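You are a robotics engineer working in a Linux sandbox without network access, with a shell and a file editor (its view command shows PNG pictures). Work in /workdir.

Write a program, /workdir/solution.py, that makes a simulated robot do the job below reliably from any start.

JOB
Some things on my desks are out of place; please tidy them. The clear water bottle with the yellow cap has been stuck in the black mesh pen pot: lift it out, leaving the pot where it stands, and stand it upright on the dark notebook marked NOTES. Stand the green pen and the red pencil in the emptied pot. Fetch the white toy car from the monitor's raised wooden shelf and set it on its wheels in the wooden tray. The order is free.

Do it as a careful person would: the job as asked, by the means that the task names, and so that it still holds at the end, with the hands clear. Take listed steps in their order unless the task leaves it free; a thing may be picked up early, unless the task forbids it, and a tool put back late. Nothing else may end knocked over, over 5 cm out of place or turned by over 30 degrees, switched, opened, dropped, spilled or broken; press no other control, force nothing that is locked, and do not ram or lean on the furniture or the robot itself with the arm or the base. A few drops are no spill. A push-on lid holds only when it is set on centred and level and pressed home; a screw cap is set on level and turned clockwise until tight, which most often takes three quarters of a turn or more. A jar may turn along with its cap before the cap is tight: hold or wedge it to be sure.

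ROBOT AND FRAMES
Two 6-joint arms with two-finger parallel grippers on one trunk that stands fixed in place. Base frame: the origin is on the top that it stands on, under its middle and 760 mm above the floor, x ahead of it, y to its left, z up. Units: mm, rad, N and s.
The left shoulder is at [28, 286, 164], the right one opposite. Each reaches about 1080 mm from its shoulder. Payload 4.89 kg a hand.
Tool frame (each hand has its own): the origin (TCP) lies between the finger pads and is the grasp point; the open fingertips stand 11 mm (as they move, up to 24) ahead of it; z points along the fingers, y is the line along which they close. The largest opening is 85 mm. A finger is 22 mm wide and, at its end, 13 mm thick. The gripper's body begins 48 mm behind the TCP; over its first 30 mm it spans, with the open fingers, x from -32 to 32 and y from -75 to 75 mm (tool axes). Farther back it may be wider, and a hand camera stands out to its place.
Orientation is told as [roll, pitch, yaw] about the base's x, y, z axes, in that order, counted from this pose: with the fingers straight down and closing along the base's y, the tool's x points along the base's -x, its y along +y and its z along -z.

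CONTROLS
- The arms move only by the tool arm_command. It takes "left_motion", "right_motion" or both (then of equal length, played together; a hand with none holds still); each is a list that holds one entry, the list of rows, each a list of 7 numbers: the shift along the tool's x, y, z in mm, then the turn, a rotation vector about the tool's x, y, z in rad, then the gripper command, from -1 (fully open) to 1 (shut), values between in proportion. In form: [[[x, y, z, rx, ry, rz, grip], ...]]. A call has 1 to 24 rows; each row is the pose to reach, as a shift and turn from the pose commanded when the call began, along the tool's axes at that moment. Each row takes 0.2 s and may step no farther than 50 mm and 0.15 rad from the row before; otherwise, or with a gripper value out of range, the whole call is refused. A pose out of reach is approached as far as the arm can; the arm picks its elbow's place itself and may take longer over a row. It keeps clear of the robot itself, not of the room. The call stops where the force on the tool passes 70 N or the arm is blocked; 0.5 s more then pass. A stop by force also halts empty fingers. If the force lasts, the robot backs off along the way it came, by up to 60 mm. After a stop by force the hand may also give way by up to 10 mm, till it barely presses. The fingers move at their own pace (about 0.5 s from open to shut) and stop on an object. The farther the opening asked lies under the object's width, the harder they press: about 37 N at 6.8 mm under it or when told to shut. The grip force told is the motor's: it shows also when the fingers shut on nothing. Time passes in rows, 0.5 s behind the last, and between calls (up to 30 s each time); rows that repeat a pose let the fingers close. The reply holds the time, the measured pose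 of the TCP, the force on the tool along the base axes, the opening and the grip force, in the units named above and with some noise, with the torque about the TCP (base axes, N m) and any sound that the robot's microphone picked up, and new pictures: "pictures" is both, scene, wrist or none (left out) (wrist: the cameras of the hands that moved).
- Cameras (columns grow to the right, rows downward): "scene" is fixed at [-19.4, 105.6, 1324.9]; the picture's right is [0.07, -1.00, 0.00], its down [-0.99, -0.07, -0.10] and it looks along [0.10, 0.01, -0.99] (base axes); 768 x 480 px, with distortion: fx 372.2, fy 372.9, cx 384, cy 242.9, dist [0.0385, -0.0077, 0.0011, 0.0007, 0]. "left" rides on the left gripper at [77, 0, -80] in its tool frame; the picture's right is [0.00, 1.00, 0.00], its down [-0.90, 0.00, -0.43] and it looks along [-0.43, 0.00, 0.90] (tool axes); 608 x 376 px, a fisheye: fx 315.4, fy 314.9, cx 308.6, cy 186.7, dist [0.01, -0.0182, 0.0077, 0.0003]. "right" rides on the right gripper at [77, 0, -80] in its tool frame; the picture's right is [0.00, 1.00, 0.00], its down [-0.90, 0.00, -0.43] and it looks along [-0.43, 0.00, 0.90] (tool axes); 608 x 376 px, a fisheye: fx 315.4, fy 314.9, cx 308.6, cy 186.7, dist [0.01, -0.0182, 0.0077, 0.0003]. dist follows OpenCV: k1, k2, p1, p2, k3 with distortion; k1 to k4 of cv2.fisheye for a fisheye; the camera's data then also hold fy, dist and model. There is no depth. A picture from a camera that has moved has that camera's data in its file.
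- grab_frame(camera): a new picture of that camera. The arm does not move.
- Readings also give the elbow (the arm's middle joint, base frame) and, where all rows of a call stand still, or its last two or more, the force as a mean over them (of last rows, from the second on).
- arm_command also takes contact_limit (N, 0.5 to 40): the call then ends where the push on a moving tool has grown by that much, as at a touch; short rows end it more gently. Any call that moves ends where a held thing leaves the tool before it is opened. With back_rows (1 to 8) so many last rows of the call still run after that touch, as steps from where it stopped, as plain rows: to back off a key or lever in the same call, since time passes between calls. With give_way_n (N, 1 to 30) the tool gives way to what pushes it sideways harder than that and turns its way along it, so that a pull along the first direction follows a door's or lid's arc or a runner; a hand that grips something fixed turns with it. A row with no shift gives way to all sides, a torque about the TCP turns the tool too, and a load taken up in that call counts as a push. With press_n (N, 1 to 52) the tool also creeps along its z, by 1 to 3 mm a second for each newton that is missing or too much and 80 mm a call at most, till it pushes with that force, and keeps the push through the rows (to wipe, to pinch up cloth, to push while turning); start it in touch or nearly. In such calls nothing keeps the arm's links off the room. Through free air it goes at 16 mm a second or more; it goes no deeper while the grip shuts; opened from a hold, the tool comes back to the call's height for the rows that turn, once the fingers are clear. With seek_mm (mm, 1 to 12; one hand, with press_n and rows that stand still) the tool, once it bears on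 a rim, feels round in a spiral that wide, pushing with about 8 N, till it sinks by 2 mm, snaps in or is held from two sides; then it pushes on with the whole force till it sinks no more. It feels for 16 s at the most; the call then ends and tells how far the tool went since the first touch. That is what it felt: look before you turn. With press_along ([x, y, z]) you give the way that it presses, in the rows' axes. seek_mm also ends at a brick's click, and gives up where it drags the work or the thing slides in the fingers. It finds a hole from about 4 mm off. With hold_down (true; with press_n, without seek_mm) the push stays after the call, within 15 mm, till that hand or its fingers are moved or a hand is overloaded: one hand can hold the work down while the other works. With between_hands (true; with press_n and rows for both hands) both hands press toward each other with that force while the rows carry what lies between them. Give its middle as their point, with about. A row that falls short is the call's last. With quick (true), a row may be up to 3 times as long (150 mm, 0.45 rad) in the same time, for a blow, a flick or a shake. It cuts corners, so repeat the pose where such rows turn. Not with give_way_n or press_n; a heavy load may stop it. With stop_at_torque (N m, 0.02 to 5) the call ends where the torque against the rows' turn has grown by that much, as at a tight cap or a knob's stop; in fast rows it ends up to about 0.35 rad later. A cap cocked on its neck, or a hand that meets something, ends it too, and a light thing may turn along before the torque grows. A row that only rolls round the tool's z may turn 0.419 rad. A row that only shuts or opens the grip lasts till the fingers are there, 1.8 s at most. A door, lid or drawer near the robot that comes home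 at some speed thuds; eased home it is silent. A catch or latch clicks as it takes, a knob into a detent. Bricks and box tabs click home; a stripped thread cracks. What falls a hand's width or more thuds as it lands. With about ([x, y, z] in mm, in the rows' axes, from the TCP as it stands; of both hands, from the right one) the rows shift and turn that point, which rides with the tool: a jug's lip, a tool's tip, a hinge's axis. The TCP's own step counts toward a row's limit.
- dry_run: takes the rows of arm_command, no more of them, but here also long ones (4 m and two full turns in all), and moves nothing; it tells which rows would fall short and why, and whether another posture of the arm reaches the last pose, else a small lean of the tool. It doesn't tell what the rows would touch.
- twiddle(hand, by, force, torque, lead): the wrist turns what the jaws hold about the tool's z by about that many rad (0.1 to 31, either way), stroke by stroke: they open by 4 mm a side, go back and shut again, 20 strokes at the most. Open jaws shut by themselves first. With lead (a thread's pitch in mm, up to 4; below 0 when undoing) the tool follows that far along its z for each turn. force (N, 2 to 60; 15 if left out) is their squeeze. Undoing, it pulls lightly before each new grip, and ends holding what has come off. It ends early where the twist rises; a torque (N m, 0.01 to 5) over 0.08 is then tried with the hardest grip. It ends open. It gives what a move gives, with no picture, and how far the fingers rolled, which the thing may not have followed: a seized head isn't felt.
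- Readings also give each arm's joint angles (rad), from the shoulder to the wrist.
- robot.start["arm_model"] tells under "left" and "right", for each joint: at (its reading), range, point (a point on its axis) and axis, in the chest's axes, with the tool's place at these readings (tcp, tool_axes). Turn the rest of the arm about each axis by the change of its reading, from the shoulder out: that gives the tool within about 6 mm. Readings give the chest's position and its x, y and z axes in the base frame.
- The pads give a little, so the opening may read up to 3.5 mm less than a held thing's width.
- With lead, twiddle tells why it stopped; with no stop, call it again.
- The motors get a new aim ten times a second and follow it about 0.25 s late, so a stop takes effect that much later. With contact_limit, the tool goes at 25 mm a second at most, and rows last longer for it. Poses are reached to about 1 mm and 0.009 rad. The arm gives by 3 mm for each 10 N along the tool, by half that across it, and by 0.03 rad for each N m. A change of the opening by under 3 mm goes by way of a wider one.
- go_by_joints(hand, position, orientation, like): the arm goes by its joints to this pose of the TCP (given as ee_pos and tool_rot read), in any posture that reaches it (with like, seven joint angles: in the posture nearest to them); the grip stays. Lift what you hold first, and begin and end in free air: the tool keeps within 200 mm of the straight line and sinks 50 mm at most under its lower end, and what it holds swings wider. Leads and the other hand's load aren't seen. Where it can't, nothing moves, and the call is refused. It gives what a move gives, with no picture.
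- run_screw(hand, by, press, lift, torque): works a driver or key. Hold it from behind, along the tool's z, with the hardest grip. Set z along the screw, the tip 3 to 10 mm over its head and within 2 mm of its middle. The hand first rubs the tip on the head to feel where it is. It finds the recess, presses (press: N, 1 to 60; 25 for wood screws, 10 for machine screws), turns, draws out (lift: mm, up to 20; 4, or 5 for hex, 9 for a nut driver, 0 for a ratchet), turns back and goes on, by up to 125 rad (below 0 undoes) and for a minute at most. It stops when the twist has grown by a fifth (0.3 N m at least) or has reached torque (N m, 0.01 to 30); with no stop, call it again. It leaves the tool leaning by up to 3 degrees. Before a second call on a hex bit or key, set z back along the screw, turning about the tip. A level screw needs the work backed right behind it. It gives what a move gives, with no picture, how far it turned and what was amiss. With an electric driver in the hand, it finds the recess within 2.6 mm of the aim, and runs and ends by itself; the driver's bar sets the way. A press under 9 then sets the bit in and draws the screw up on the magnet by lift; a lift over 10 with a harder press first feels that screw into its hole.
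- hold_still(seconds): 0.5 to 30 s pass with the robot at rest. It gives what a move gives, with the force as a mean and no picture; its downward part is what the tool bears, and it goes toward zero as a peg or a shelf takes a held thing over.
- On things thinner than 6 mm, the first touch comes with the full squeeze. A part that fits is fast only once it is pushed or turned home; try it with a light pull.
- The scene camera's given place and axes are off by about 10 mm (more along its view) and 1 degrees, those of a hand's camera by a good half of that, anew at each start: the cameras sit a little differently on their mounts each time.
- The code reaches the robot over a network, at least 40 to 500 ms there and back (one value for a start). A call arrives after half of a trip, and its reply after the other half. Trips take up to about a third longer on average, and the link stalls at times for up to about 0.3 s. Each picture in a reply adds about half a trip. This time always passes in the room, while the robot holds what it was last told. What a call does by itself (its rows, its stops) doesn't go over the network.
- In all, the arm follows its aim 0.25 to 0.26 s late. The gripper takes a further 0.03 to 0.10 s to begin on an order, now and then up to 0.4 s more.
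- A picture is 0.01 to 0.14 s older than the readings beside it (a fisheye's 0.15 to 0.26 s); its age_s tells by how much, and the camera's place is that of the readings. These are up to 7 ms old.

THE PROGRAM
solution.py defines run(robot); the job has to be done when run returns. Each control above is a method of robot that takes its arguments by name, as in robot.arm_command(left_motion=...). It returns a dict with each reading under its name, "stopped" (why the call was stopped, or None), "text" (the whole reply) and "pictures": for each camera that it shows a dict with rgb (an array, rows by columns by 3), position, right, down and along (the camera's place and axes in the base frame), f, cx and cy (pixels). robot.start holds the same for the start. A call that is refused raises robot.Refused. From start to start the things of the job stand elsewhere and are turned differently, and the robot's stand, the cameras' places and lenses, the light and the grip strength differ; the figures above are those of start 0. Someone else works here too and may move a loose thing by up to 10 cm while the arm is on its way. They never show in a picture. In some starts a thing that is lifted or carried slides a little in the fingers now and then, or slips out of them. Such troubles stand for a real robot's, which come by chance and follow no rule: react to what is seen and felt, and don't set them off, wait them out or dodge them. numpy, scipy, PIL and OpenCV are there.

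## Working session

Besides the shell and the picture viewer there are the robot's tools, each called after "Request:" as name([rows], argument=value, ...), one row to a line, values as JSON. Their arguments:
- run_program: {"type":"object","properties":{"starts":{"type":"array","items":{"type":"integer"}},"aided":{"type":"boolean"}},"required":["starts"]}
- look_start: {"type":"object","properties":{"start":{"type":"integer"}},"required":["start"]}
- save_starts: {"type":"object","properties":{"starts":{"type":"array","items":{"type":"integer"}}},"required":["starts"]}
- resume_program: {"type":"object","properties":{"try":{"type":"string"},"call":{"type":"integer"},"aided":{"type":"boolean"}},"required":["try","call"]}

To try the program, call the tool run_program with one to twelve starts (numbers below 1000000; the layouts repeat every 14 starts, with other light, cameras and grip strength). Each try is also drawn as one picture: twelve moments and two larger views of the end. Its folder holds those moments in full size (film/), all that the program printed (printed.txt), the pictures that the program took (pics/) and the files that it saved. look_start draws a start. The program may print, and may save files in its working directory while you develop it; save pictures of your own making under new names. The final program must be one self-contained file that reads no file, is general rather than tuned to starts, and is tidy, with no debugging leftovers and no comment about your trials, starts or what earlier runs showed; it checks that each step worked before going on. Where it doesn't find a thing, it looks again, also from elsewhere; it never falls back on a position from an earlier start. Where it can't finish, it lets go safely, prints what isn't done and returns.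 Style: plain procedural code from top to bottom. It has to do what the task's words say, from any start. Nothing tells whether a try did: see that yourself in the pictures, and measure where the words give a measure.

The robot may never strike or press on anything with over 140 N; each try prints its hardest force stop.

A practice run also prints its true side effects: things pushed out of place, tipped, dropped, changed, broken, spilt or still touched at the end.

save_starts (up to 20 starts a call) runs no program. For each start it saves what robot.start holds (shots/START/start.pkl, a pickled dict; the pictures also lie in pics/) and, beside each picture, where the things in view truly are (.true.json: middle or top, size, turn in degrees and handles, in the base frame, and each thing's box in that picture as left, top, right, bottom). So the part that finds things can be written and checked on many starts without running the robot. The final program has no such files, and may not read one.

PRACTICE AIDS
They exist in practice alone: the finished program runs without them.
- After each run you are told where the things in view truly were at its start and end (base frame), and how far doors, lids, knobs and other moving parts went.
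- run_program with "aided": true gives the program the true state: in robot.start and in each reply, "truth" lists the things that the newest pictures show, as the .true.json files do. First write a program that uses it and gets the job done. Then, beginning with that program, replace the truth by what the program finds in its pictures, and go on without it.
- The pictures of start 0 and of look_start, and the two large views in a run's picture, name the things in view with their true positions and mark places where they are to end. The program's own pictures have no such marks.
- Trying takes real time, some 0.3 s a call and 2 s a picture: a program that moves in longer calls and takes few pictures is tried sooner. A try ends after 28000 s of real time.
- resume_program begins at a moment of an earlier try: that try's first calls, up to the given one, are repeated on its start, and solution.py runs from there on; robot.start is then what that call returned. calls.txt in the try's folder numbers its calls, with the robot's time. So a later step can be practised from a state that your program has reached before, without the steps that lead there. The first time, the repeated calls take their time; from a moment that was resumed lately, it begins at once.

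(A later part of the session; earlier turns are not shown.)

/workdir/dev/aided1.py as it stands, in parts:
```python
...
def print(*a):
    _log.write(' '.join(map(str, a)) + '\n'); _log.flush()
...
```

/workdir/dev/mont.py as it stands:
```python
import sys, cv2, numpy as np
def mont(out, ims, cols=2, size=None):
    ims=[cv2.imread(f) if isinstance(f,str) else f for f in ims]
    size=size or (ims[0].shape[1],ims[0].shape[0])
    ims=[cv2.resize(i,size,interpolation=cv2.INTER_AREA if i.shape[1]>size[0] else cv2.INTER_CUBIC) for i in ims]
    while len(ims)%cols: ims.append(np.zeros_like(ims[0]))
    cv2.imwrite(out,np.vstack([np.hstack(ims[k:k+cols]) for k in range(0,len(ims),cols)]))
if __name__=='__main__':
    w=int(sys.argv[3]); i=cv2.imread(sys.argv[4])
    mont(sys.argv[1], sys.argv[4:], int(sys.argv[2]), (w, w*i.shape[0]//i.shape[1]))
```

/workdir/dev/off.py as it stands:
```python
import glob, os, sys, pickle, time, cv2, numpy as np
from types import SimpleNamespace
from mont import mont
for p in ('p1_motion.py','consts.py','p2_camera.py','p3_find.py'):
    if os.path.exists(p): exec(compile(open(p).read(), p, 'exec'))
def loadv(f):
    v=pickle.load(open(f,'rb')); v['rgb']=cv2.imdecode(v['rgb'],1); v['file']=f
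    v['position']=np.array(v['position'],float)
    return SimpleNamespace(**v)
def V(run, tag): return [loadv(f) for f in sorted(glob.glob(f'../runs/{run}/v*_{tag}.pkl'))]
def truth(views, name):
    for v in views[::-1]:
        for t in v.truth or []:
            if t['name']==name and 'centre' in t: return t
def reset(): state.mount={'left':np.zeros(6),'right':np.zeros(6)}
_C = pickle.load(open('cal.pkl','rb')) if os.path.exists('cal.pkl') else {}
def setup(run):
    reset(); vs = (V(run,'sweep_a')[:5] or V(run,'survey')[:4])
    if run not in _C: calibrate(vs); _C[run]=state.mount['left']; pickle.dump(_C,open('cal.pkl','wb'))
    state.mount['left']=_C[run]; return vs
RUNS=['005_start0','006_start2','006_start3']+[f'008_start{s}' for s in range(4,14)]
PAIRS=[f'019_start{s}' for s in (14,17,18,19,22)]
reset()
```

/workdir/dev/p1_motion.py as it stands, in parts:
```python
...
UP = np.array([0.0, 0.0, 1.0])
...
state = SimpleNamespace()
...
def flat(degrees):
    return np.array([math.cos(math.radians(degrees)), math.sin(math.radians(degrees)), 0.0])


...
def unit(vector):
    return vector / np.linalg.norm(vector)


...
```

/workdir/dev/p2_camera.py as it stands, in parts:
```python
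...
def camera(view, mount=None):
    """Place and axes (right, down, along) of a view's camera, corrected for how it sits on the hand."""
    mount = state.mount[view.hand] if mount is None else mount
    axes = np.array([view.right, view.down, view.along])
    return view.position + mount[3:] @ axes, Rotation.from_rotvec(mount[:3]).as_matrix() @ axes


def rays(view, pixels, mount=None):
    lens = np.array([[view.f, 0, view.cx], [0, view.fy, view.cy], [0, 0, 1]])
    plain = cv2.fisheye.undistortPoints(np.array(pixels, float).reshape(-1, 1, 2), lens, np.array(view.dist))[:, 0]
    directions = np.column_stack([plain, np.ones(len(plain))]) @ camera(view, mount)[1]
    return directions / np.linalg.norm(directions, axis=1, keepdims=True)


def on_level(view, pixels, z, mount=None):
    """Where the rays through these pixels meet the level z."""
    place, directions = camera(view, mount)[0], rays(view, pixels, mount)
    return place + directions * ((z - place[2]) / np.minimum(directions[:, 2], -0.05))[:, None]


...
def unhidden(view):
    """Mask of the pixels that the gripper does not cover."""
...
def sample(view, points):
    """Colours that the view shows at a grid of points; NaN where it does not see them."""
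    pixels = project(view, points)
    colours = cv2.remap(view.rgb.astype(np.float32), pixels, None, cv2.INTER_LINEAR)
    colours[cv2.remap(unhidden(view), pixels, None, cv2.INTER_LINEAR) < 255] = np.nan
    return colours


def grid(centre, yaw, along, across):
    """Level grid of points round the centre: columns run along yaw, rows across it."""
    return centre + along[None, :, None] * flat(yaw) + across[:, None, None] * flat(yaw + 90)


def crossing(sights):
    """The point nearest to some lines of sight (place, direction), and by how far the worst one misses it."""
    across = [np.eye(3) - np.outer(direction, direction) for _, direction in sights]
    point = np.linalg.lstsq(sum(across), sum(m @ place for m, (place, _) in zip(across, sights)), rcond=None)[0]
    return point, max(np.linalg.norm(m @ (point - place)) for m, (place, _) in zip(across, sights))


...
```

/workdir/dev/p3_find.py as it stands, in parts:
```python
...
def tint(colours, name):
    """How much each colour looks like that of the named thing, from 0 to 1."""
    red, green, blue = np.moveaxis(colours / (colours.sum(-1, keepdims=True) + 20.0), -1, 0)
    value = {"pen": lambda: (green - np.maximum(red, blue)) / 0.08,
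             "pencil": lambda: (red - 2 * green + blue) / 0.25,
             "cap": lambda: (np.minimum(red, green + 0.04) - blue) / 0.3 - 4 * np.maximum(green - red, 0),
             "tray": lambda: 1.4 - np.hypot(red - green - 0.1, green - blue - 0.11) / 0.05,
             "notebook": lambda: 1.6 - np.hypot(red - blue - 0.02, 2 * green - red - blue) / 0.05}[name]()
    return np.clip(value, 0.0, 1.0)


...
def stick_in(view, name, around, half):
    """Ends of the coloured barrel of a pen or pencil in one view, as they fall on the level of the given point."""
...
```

View /workdir/dev/v.png

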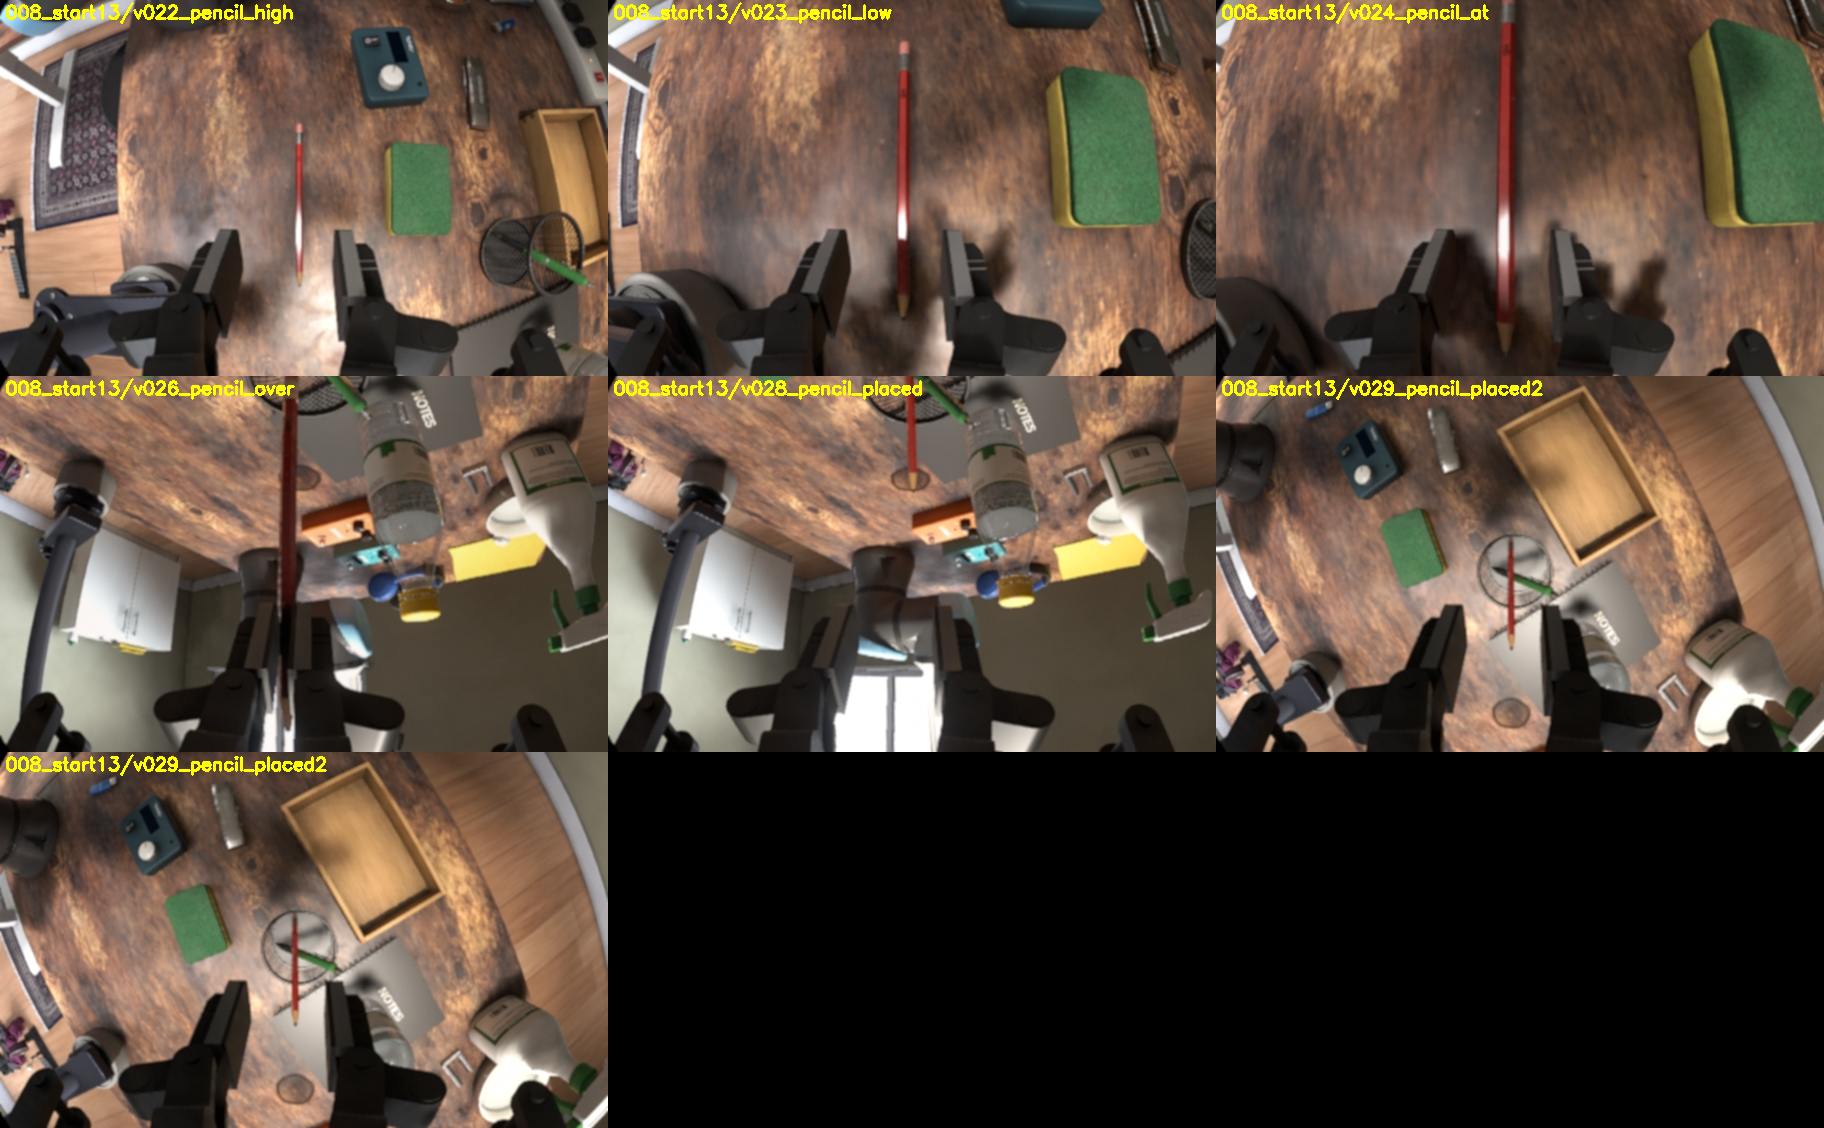

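```bash
cd /workdir/dev && cat >> p3_find.py <<'EOF'


def sight(view, point):
    place = camera(view)[0]
    return place, unit(point - place)


def find_stick(views, name, around, half):
    """Both ends of a lying pen or pencil, from the views that agree on where its whole barrel is."""
    stick = STICKS[name]
    seen = [(view, stick_in(view, name, around * LEVEL + stick.radius * UP, half)) for view in views]
    seen = [(view, ends) for view, ends in seen if ends is not None]
    best = []
    for group in (group for size in (2, 3) for group in combinations(seen, size)):
        way = group[0][1][1] - group[0][1][0]
        lines = [[sight(view, end) for end in (ends if (ends[1] - ends[0]) @ way > 0 else ends[::-1])] for view, ends in group]
        (first, miss), (last, other_miss) = crossing([line[0] for line in lines]), crossing([line[1] for line in lines])
        misfit = max(miss, other_miss) + 0.3 * abs(np.linalg.norm(last - first) - stick.barrel)
        parallax = max(np.linalg.norm(a[0][1] - b[0][1]) for a, b in combinations(lines, 2))
        if misfit < 4 and parallax > 0.2 and -12 < min(first[2], last[2]) and max(first[2], last[2]) < 125:
            best.append((misfit - 2 * len(group) - 2 * parallax, np.array([first, last]), lines, [view for view, _ in group]))
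    if not best:
        return None
    _, ends, lines, views = min(best, key=lambda entry: entry[0])
    state.dbg = ends[:, 2].copy(), len(views)
    if ends[:, 2].mean() < stick.radius + 7:
        ends = np.mean([[place + way * (stick.radius - place[2]) / way[2] for place, way in line] for line in lines], 0)
    way, (short, long) = unit(ends[1] - ends[0]), stick.overhang
    contrasts = []
    for end, out in ((ends[0], -way), (ends[1], way)):
        points = end + np.linspace(short + 3, long - 3, 12)[None, :, None] * out
        points = points + np.array([-10, -1, 1, 10])[:, None, None] * unit(np.cross(way, UP))
        light = np.log(np.array([sample(view, points) for view in views]) + 15)
        contrasts.append(np.abs(np.nan_to_num(light[:, 1] + light[:, 2] - light[:, 0] - light[:, 3]).mean(1)).sum())
    state.dbg += (np.round(contrasts, 1),)
    first, last = (long, short) if contrasts[0] > contrasts[1] else (short, long)
    return np.array([ends[0] - first * way, ends[1] + last * way])


def stands_in_pot(views, name, pot):
    """Whether the views show the barrel at one and the same spot inside the pot, well above its floor."""
    steps = np.arange(-40.0, 41.0)
    inside = np.hypot(*np.meshgrid(steps, steps)) < POT_RADIUS
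    levels = []
    for z in (45, 55, 65, 75, 85, 95):
        colour = [np.nan_to_num(tint(sample(view, grid(pot * LEVEL + z * UP, 0, steps, steps)), name), nan=1.0) for view in views]
        levels.append(np.min([cv2.blur(layer, (3, 3)) for layer in colour], 0)[inside].max())
    state.dbg = np.round(levels, 2)
    return np.sort(levels)[-2] > 0.55


def find_blob(views, masks, measure):
    """The patch that most views show at one spot in space. measure() rates its outline there or rejects it with None."""
    patches = []
    for view in views:
        visible = unhidden(view)
        border = cv2.erode(visible, np.ones((3, 3), np.uint8), borderValue=0) == 0
        for mask in masks(view):
            for outline in cv2.findContours(mask * visible, cv2.RETR_EXTERNAL, cv2.CHAIN_APPROX_NONE)[0]:
                hull = cv2.convexHull(outline)
                moments = cv2.moments(hull)
                if moments["m00"] > 120 and not border[outline[:, 0, 1], outline[:, 0, 0]].any():
                    direction = rays(view, [moments["m10"] / moments["m00"], moments["m01"] / moments["m00"]])[0]
                    patches.append(SimpleNamespace(view=view, hull=hull[:, 0], sight=(camera(view)[0], direction)))
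    spots = []
    for a, b in combinations(patches, 2):
        normal, apart = np.cross(a.sight[1], b.sight[1]), a.sight[0] - b.sight[0]
        if a.view is not b.view and np.linalg.norm(normal) > 0.04 and abs(apart @ unit(normal)) < 5:
            point = crossing([a.sight, b.sight])[0]
            if -25 < point[2] < a.sight[0][2] - 60 and measure(a, point) is not None and measure(b, point) is not None:
                spots.append((point, a, b))
    groups = [{id(patch.view): patch for other, *pair in spots if np.linalg.norm(other - point) < 20 for patch in pair}
              for point, _, _ in spots]
    state.dbg = [(s[0].round(), len(g)) for s, g in zip(spots, groups)]
    if not groups:
        return None, []
    group = list(max(groups, key=len).values())
    return crossing([patch.sight for patch in group])[0], group


def find_cap(views):
    """The middle of the bottle's cap."""
    def masks(view):
        yellow = tint(cv2.GaussianBlur(view.rgb, (0, 0), 1.0).astype(float), "cap") > 0.55
        return [cv2.morphologyEx(yellow.astype(np.uint8), cv2.MORPH_OPEN, np.ones((3, 3), np.uint8))]

    def measure(patch, point):
        spread = rays(patch.view, patch.hull) - patch.sight[1]
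        radii = np.linalg.norm(spread, axis=1) * np.linalg.norm(point - patch.sight[0])
        return radii.mean() if 11 < radii.min() and 14.5 < radii.max() < 20 and point[2] > 22 else None

    return find_blob(views, masks, measure)[0]


def car_outline(patch, point):
    """Middle, yaw and share of dark spots of a white patch with the size of the car, or None for any other patch."""
    corners = on_level(patch.view, patch.hull, point[2])[:, :2]
    middle, size, yaw = cv2.minAreaRect(corners.astype(np.float32))
    (length, width), yaw = (size, yaw) if size[0] > size[1] else (size[::-1], yaw + 90)
    if not (66 < length < 85 and 17 < width < 42):
        return None
    middle = np.array([*middle, point[2]])
    light = sample(patch.view, grid(middle, yaw, np.arange(-32.0, 33.0), np.arange(-width / 2 + 2, width / 2 - 1))).min(-1)
    dark = light < 0.55 * np.nanpercentile(light, 80)
    return SimpleNamespace(middle=middle, yaw=yaw, dark=dark) if 0.04 < dark.mean() < 0.55 else None


def find_car(views):
    """The white car: its middle, the yaw of its long side, and whether it stands on its wheels."""
    def masks(view):
        colours = cv2.GaussianBlur(view.rgb, (0, 0), 0.7).astype(float)
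        light, grey = colours.min(-1), colours.min(-1) > 0.78 * colours.max(-1)
        return [cv2.morphologyEx((grey & (light > limit)).astype(np.uint8), cv2.MORPH_CLOSE, np.ones((7, 7), np.uint8))
                for limit in (230, 195, 160, 125)]

    point, patches = find_blob(views, masks, car_outline)
    outlines = [car_outline(patch, point) for patch in sorted(patches, key=lambda patch: patch.sight[1][2])]
    car = next((outline for outline in outlines if outline), None)
    return car
EOF
cat > consts.py <<'EOF'
LEVEL = np.array([1.0, 1.0, 0.0])
BOXES = {"notebook": (210.0, 155.0, 13.0), "tray": (200.0, 130.0, 45.0)}
POT_RADIUS, POT_HEIGHT = 40.0, 98.0
STICKS = {"pen": SimpleNamespace(barrel=82.0, overhang=(9.0, 51.0), radius=5.0), "pencil": SimpleNamespace(barrel=135.0, overhang=(13.0, 24.0), radius=4.0)}
EOF
python3 - <<'EOF'
s=open('p3_find.py').read()
s=s.replace('''(np.minimum(red, green + 0.04) - blue) / 0.3 - 4 * np.maximum(green - red, 0)''','''(np.minimum(red, green) - blue) / 0.3 - 4 * np.maximum(green - red, 0)''')
open('p3_find.py','w').write(s)
EOF
python3 - <<'EOF'
from off import *
np.set_printoptions(precision=1,suppress=True)
t=time.time()
for run in RUNS+PAIRS:
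    vs=setup(run); out=[run[4:]]
    for name in ('pen','pencil'):
        T=truth(vs,name); c=np.array(T['centre'],float); d=flat(T['yaw'])
        e=find_stick(vs,name,np.array([300,0,0.]),450)
        out+=[None] if e is None else [np.sort((e-c)@d).round(), ((e-c)@flat(T['yaw']+90)).round(), *state.dbg,'|']
    p=find_cap(vs); out+=['cap', None if p is None else p-truth(vs,'lid')['centre'], max([n for _,n in state.dbg]+[0])]
    print(*out)
print(time.time()-t)
for run in RUNS+PAIRS:
    vs=setup(run); out=[run[4:]]
    for w in ([V(run,'shelf')[:3]] if run in RUNS else [V(run,'sweep_a')[5:]+V(run,'sweep_b')[5:], V(run,'car_far_a')+V(run,'car_far_b'), V(run,'car_far_a')+V(run,'car_near_a')]):
        t=time.time(); c=find_car(w); T=truth(w,'toy coupe')
        out+=[None] if c is None else [c.middle-T['centre'], round((c.yaw-T['yaw']+90)%180-90), round(c.dark.mean(),2), 'others', {tuple(p//40*40) for p,n in state.dbg if np.linalg.norm(p-T['centre'])>30}, round(time.time()-t,1),'|']
    c=find_car(vs); out+=['front', c and c.middle]
    print(*out)
EOF
```

```text
start0 [-70.  73.] [0. 1.] [10.9 10.3] 3 [4.5 0.4] | [-90.  83.] [-1.  0.] [7.1 7.3] 3 [4.8 2.3] | cap None 0
start2 [-71.  73.] [4. 1.] [10.8  9. ] 3 [0.2 3.1] | [-86.  86.] [ 2. -0.] [4.1 4.8] 3 [0.8 6.1] | cap None 0
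start3 [-71.  71.] [3. 4.] [5.5 2.4] 3 [0.2 2.6] | [-85.  87.] [1. 0.] [10.9  7.9] 3 [6.8 1. ] | cap None 0
start4 [-72.  70.] [-0.  1.] [7.1 8.2] 2 [2.7 0.1] | None cap None 0
start5 [-73.  70.] [3. 1.] [ 7.4 11.6] 3 [5.1 0.7] | [-86.  84.] [ 1. -1.] [0.8 1. ] 2 [4.2 2.7] | cap [ 1.3  0.7 -2.6] 2
start6 [-69.  73.] [1. 0.] [8.9 8.5] 3 [0.2 6.8] | [-85.  87.] [-0.  0.] [8. 6.] 2 [6.3 0.1] | cap None 0
start7 [-73.  69.] [ 6. -1.] [10.9  4.4] 3 [0.5 5.4] | [-84.  87.] [-1. -1.] [3.1 5. ] 3 [1.3 1.7] | cap None 0
start8 [-72.  70.] [ 3. -1.] [8.6 5.5] 3 [0.2 4.2] | [-86.  85.] [-0. -0.] [ 8.  10.6] 2 [4.5 1.2] | cap None 0
start9 [-70.  72.] [3. 0.] [6.4 9.9] 3 [0.4 9.1] | [-88.  85.] [-0.  1.] [7.5 9.9] 2 [4.7 1.3] | cap None 0
start10 [-69.  73.] [2. 1.] [8.5 9.5] 3 [0.9 6.6] | [-87.  85.] [ 2. -0.] [ 5.2 11.1] 2 [3.9 2.6] | cap None 0
start11 [-71.  71.] [1. 1.] [8.7 8. ] 3 [0.2 6.7] | [-85.  86.] [-1. -1.] [3.  7.8] 3 [4.6 2.1] | cap None 0
start12 [-72.  71.] [3. 1.] [ 8.4 10.4] 3 [0.1 8.6] | [-86.  85.] [0. 1.] [5.3 7.8] 3 [5.5 0.8] | cap None 0
start13 [-70.  69.] [2. 0.] [8.2 5.3] 3 [0.9 6.8] | [-86.  85.] [ 0. -0.] [7.7 7.4] 3 [1.5 3.5] | cap None 0
start14 [-71.  72.] [1. 1.] [10.4  7.1] 3 [3.9 0.3] | [-88.  83.] [-0.  1.] [5.2 5.4] 3 [4.5 2.3] | cap [ 1.7 -0.1 -8.3] 3
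start17 [-75.  68.] [-1.  2.] [6.9 6.3] 3 [0.1 3.7] | [-88.  84.] [ 0. -0.] [8.4 7.2] 3 [7.4 1.8] | cap [ 0.2 -0.7 -4.5] 3
start18 None [-76.  96.] [-2. -0.] [8.5 5.5] 3 [2.6 4. ] | cap [ 1.1  0.4 -5.8] 3
start19 [-71.  71.] [ 2. -0.] [6.9 7.3] 3 [6.7 0.8] | [-89.  83.] [2. 1.] [2.8 2.7] 3 [6.1 2.9] | cap [ 0.6  0.3 -8.9] 4
start22 [-72.  69.] [ 3. -1.] [9.2 5.6] 3 [0.2 3. ] | [-88.  83.] [1. 0.] [5.8 7.4] 3 [10.2  2.4] | cap None 0
80.25715947151184
start0 [ 0.1  6.2 -8. ] 1 0.31 others set() 0.5 | front None
start2 [ 1.3  5.3 -7.6] 0 0.26 others set() 0.3 | front [  0.3 -41.9  37.6]
start3 [ 1.3  5.8 -4.4] 1 0.29 others set() 0.3 | front [  0.3 -38.9  37. ]
start4 None front [  0.2 -41.8  36.3]
start5 [-1.7 10.5 -8.2] -1 0.27 others set() 0.4 | front [ -1.5 -39.   31.3]
start6 [-0.1  6.2 -6. ] 1 0.3 others set() 0.4 | front [ -0.  -40.4  38.9]
start7 [-1.1  2.1 -3.9] 0 0.24 others set() 0.5 | front None
start8 [-0.2  8.2 -7.6] 2 0.29 others set() 0.3 | front [ -4.6 -39.9  27.6]
start9 [-0.   4.5 -5.4] 5 0.31 others set() 0.4 | front [ -3.8 -40.6  31.7]
start10 [ 1.2  5.4 -5. ] -2 0.28 others set() 0.4 | front [  1.  -39.6  37.4]
start11 [ 0.6  6.4 -6.1] 0 0.27 others set() 0.3 | front None
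start12 None front [  2.2 -41.1  41.3]
start13 [ 0.   3.6 -3.5] 1 0.25 others set() 0.3 | front [  3.  -41.   40.5]
start14 [ 1.9  5.1 -4.2] -1 0.23 others set() 0.7 | [ -0.1   7.3 -10.1] -1 0.26 others set() 0.2 | [ 1.1  1.6 -2.8] 0 0.29 others set() 0.2 | front [ 344.2 -444.9   22.9]
start17 [-0.4  2.8 -2.9] -4 0.27 others set() 0.7 | [-0.4  2.7 -4.9] 4 0.31 others set() 0.3 | [ 0.3 -1.5  0.9] 0 0.27 others set() 0.2 | front None
start18 [ 0.3  3.3 -3.5] -4 0.22 others set() 0.5 | [ 1.1  3.6 -4.1] 3 0.28 others set() 0.2 | [ 0.6 -1.7  3.4] 3 0.28 others set() 0.2 | front None
start19 [-0.7  3.3 -3.8] -1 0.24 others set() 0.6 | [-0.7  4.9 -6.9] 2 0.28 others set() 0.3 | [-0.3 -2.3  2. ] 0 0.28 others set() 0.2 | front None
start22 [ 0.3  3.8 -3.4] 2 0.22 others set() 0.5 | [-0.5  3.  -7.4] 0 0.3 others set() 0.3 | None front [ 290.1 -437.9   29.2]
```

```bash
cd /workdir/dev; ls; cat p1_motion.py; cat consts.py
```

```text
aided1.py
base0.py
cal.pkl
consts.py
devhooks.py
exp1.py
exp2.py
exp3.py
exp4.py
geo.py
m0.png
m1.png
m2.png
m3.png
m4.png
m5.png
mont.py
off.py
p1_motion.py
p2_camera.py
p3_find.py
s0big.png
v.png
vs.py
import math
from itertools import combinations, product
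from types import SimpleNamespace

import cv2
import numpy as np
from scipy.optimize import least_squares
from scipy.spatial.transform import Rotation

# A pose is (x, y, z, yaw, lean) in mm and degrees; the fingers always close along a level line.
# With lean > 0 they point ahead along yaw and the camera is underneath, with lean < 0 it is on top.
UP = np.array([0.0, 0.0, 1.0])
FINGERS_DOWN = np.diag([-1.0, 1.0, -1.0])
SIDE = {"left": 1.0, "right": -1.0}
UPPER_ARM, FOREARM, WRIST_OFFSET, WRIST_LINK, TOOL_LENGTH = 425.0, 392.0, 134.0, 100.0, 242.0
FULL_OPENING = 85.0
TRAVEL_Z = 400.0

state = SimpleNamespace()


class Trouble(Exception):
    """A step did not work out."""


# ---------------------------------------------------------------- geometry of arm and hand

def flat(degrees):
    return np.array([math.cos(math.radians(degrees)), math.sin(math.radians(degrees)), 0.0])


def bearing(vector):
    return math.degrees(math.atan2(vector[1], vector[0]))


def wrap(degrees, around=0.0):
    return around + (degrees - around + 180.0) % 360.0 - 180.0


def unit(vector):
    return vector / np.linalg.norm(vector)


def make_pose(point, yaw, lean):
    return np.array([point[0], point[1], point[2], yaw, lean], float)


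def shifted(pose, by):
    return make_pose(pose[:3] + by, pose[3], pose[4])


def tool_axes(pose):
    ahead, lean = flat(pose[3]), math.radians(pose[4])
    along = ahead * math.sin(lean) - UP * math.cos(lean)
    return np.column_stack([-ahead * math.cos(lean) - UP * math.sin(lean), flat(pose[3] + 90), along])


def tip_length(opening):
    """How far the fingertips stand ahead of the TCP."""
    return float(np.interp(opening, [10, 35, 55, 75, 85], [24.3, 23.4, 20.1, 14.8, 11.0]))


def tip_drop(opening, lean):
    """How far the lowest corner of the fingertips lies under the TCP."""
    return tip_length(opening) * math.cos(math.radians(lean)) + 11.0 * abs(math.sin(math.radians(lean)))


def arm_base(hand):
    point = state.robot.start["arm_model"][hand]["point"][0]
    return np.array(point) + state.robot.start["chest position"]


def heading(hand, pose):
    """Direction in which the arm points when the tool is at this pose."""
    reach = pose[:3] - TOOL_LENGTH * tool_axes(pose)[:, 2] - arm_base(hand)
    sine = min(1.0, WRIST_OFFSET / max(math.hypot(reach[0], reach[1]), 1.0))
    return wrap(bearing(reach), 40 * SIDE[hand]) + SIDE[hand] * math.degrees(math.asin(sine))


def unwound(hand, pose):
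    """The same pose with the yaw that the last joint can reach."""
    return make_pose(pose, wrap(pose[3], heading(hand, pose)), pose[4])


def arm_points(hand, pose):
    """Shoulder, elbow and the wrist's corners for a pose, or None where the joints would be near their ends."""
    axes, base = tool_axes(pose), arm_base(hand)
    ahead = flat(heading(hand, pose))
    left = np.array([-ahead[1], ahead[0], 0.0])
    wrist = pose[:3] - TOOL_LENGTH * axes[:, 2]
    link = np.cross(axes[:, 2], left)
    if math.hypot(*(wrist - base)[:2]) < WRIST_OFFSET + 50 or np.linalg.norm(link) < 0.35:
        return None
    link = unit(link)
    inner = wrist - WRIST_LINK * link
    out, high = (inner - base) @ ahead, inner[2] - base[2]
    span = math.hypot(out, high)
    if not 170 < span < UPPER_ARM + FOREARM - 15 or link @ axes[:, 0] > math.cos(math.radians(14)):
        return None
    rise = math.atan2(high, out) + math.acos((UPPER_ARM**2 + span**2 - FOREARM**2) / (2 * UPPER_ARM * span))
    elbow = base + UPPER_ARM * (math.cos(rise) * ahead + math.sin(rise) * UP)
    offset = -SIDE[hand] * WRIST_OFFSET * left
    return base + offset, elbow + offset, elbow, inner - offset, inner, wrist


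# ---------------------------------------------------------------- moving

def call(control, **arguments):
    reply = getattr(state.robot, control)(**arguments)
    if "left_ee_pos" in reply:
        state.reading = reply
    return reply


def tool_frame(hand):
    turn = Rotation.from_euler("xyz", state.reading[hand + "_tool_rot"]).as_matrix()
    return np.array(state.reading[hand + "_ee_pos"], float), turn @ FINGERS_DOWN


def pose_now(hand):
    _, pitch, yaw = np.degrees(state.reading[hand + "_tool_rot"])
    return unwound(hand, make_pose(state.reading[hand + "_ee_pos"], yaw, -pitch))


def gap(hand):
    return state.reading[hand + "_finger_gap"]


def rows_for(hand, poses):
    origin, axes = tool_frame(hand)
    grip = 1.0 - 2.0 * state.opening[hand] / FULL_OPENING
    return [[*(axes.T @ (pose[:3] - origin)).tolist(),
             *Rotation.from_matrix(axes.T @ tool_axes(pose)).as_rotvec().tolist(), grip] for pose in poses]


def subdivide(poses, step, turn):
    """Poses along the straight legs through the given ones, at most step mm and turn degrees apart."""
    result = []
    for a, b in zip(poses, poses[1:]):
        count = math.ceil(max(np.linalg.norm(b[:3] - a[:3]) / step, np.linalg.norm(b[3:] - a[3:]) / turn, 1e-6))
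        result += [a + (b - a) * (i + 1) / count for i in range(count)]
    return result


def move(hand, poses, step=40.0, **options):
    """Go through the poses in straight legs. Returns why the arm stopped early, or None."""
    todo = subdivide([pose_now(hand), *poses], step, 7.0)
    while todo:
        reply = call("arm_command", **{hand + "_motion": [rows_for(hand, todo[:22])]}, **options)
        if reply["stopped"]:
            return reply["stopped"]
        todo = todo[22:]
    return None


def go(hand, poses, step=40.0):
    """Move through free air and make sure that the tool has arrived."""
    stopped = move(hand, poses, step)
    error = pose_now(hand) - poses[-1]
    if stopped or np.linalg.norm(error[:3]) > 12 or np.abs(wrap(error[3:])).max() > 4:
        raise Trouble(f"the {hand} arm did not get where it should ({stopped or 'it fell short'})")


def set_opening(hand, opening):
    state.opening[hand] = float(np.clip(opening, 0.0, FULL_OPENING))
    row = [0.0] * 6 + [1.0 - 2.0 * state.opening[hand] / FULL_OPENING]
    call("arm_command", **{hand + "_motion": [[row] * 3]})
    return gap(hand)


def swing(hand, start, goal):
    """Poses on an arc round the arm's base from start to goal."""
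    base = arm_base(hand)
    ends = [np.array([math.hypot(*(pose[:2] - base[:2])), wrap(bearing(pose[:3] - base), 40 * SIDE[hand]), *pose[2:]])
            for pose in (start, goal)]
    count = 1 + int(abs(ends[1][1] - ends[0][1]) // 20)
    arc = [ends[0] + (ends[1] - ends[0]) * (i + 1) / count for i in range(count)]
    return [make_pose(base * [1, 1, 0] + radius * flat(angle) + z * UP, yaw, lean) for radius, angle, z, yaw, lean in arc]


def route(hand, start, goal, height=TRAVEL_Z):
    """Up to the height, round to the goal and down to it."""
    goal = unwound(hand, goal)
    first, last = (make_pose([pose[0], pose[1], max(pose[2], height)], pose[3], pose[4]) for pose in (start, goal))
    return [first, *swing(hand, first, last), goal]


def travel(hand, goal, height=TRAVEL_Z, step=40.0):
    go(hand, route(hand, pose_now(hand), goal, height), step)


def can_follow(hand, poses):
    """Whether the arm can go through these poses without meeting the robot or the end of a joint."""
    try:
        reply = call("dry_run", **{hand + "_motion": [rows_for(hand, poses)]})
    except state.robot.Refused:
        return False
    state.dry_text = reply["text"]
    return "would fall short" not in reply["text"]


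def park(hand):
    """Swing an arm out to its own side, which also turns its shoulder away from the middle of the desk."""
    direction, radius = (50.0, 480.0) if hand == "left" else (-85.0, 600.0)
    travel(hand, make_pose(arm_base(hand) * [1, 1, 0] + radius * flat(direction) + 420 * UP, direction, 0))
LEVEL = np.array([1.0, 1.0, 0.0])
BOXES = {"notebook": (210.0, 155.0, 13.0), "tray": (200.0, 130.0, 45.0)}
POT_RADIUS, POT_HEIGHT = 40.0, 98.0
STICKS = {"pen": SimpleNamespace(barrel=82.0, overhang=(9.0, 51.0), radius=5.0), "pencil": SimpleNamespace(barrel=135.0, overhang=(13.0, 24.0), radius=4.0)}
```

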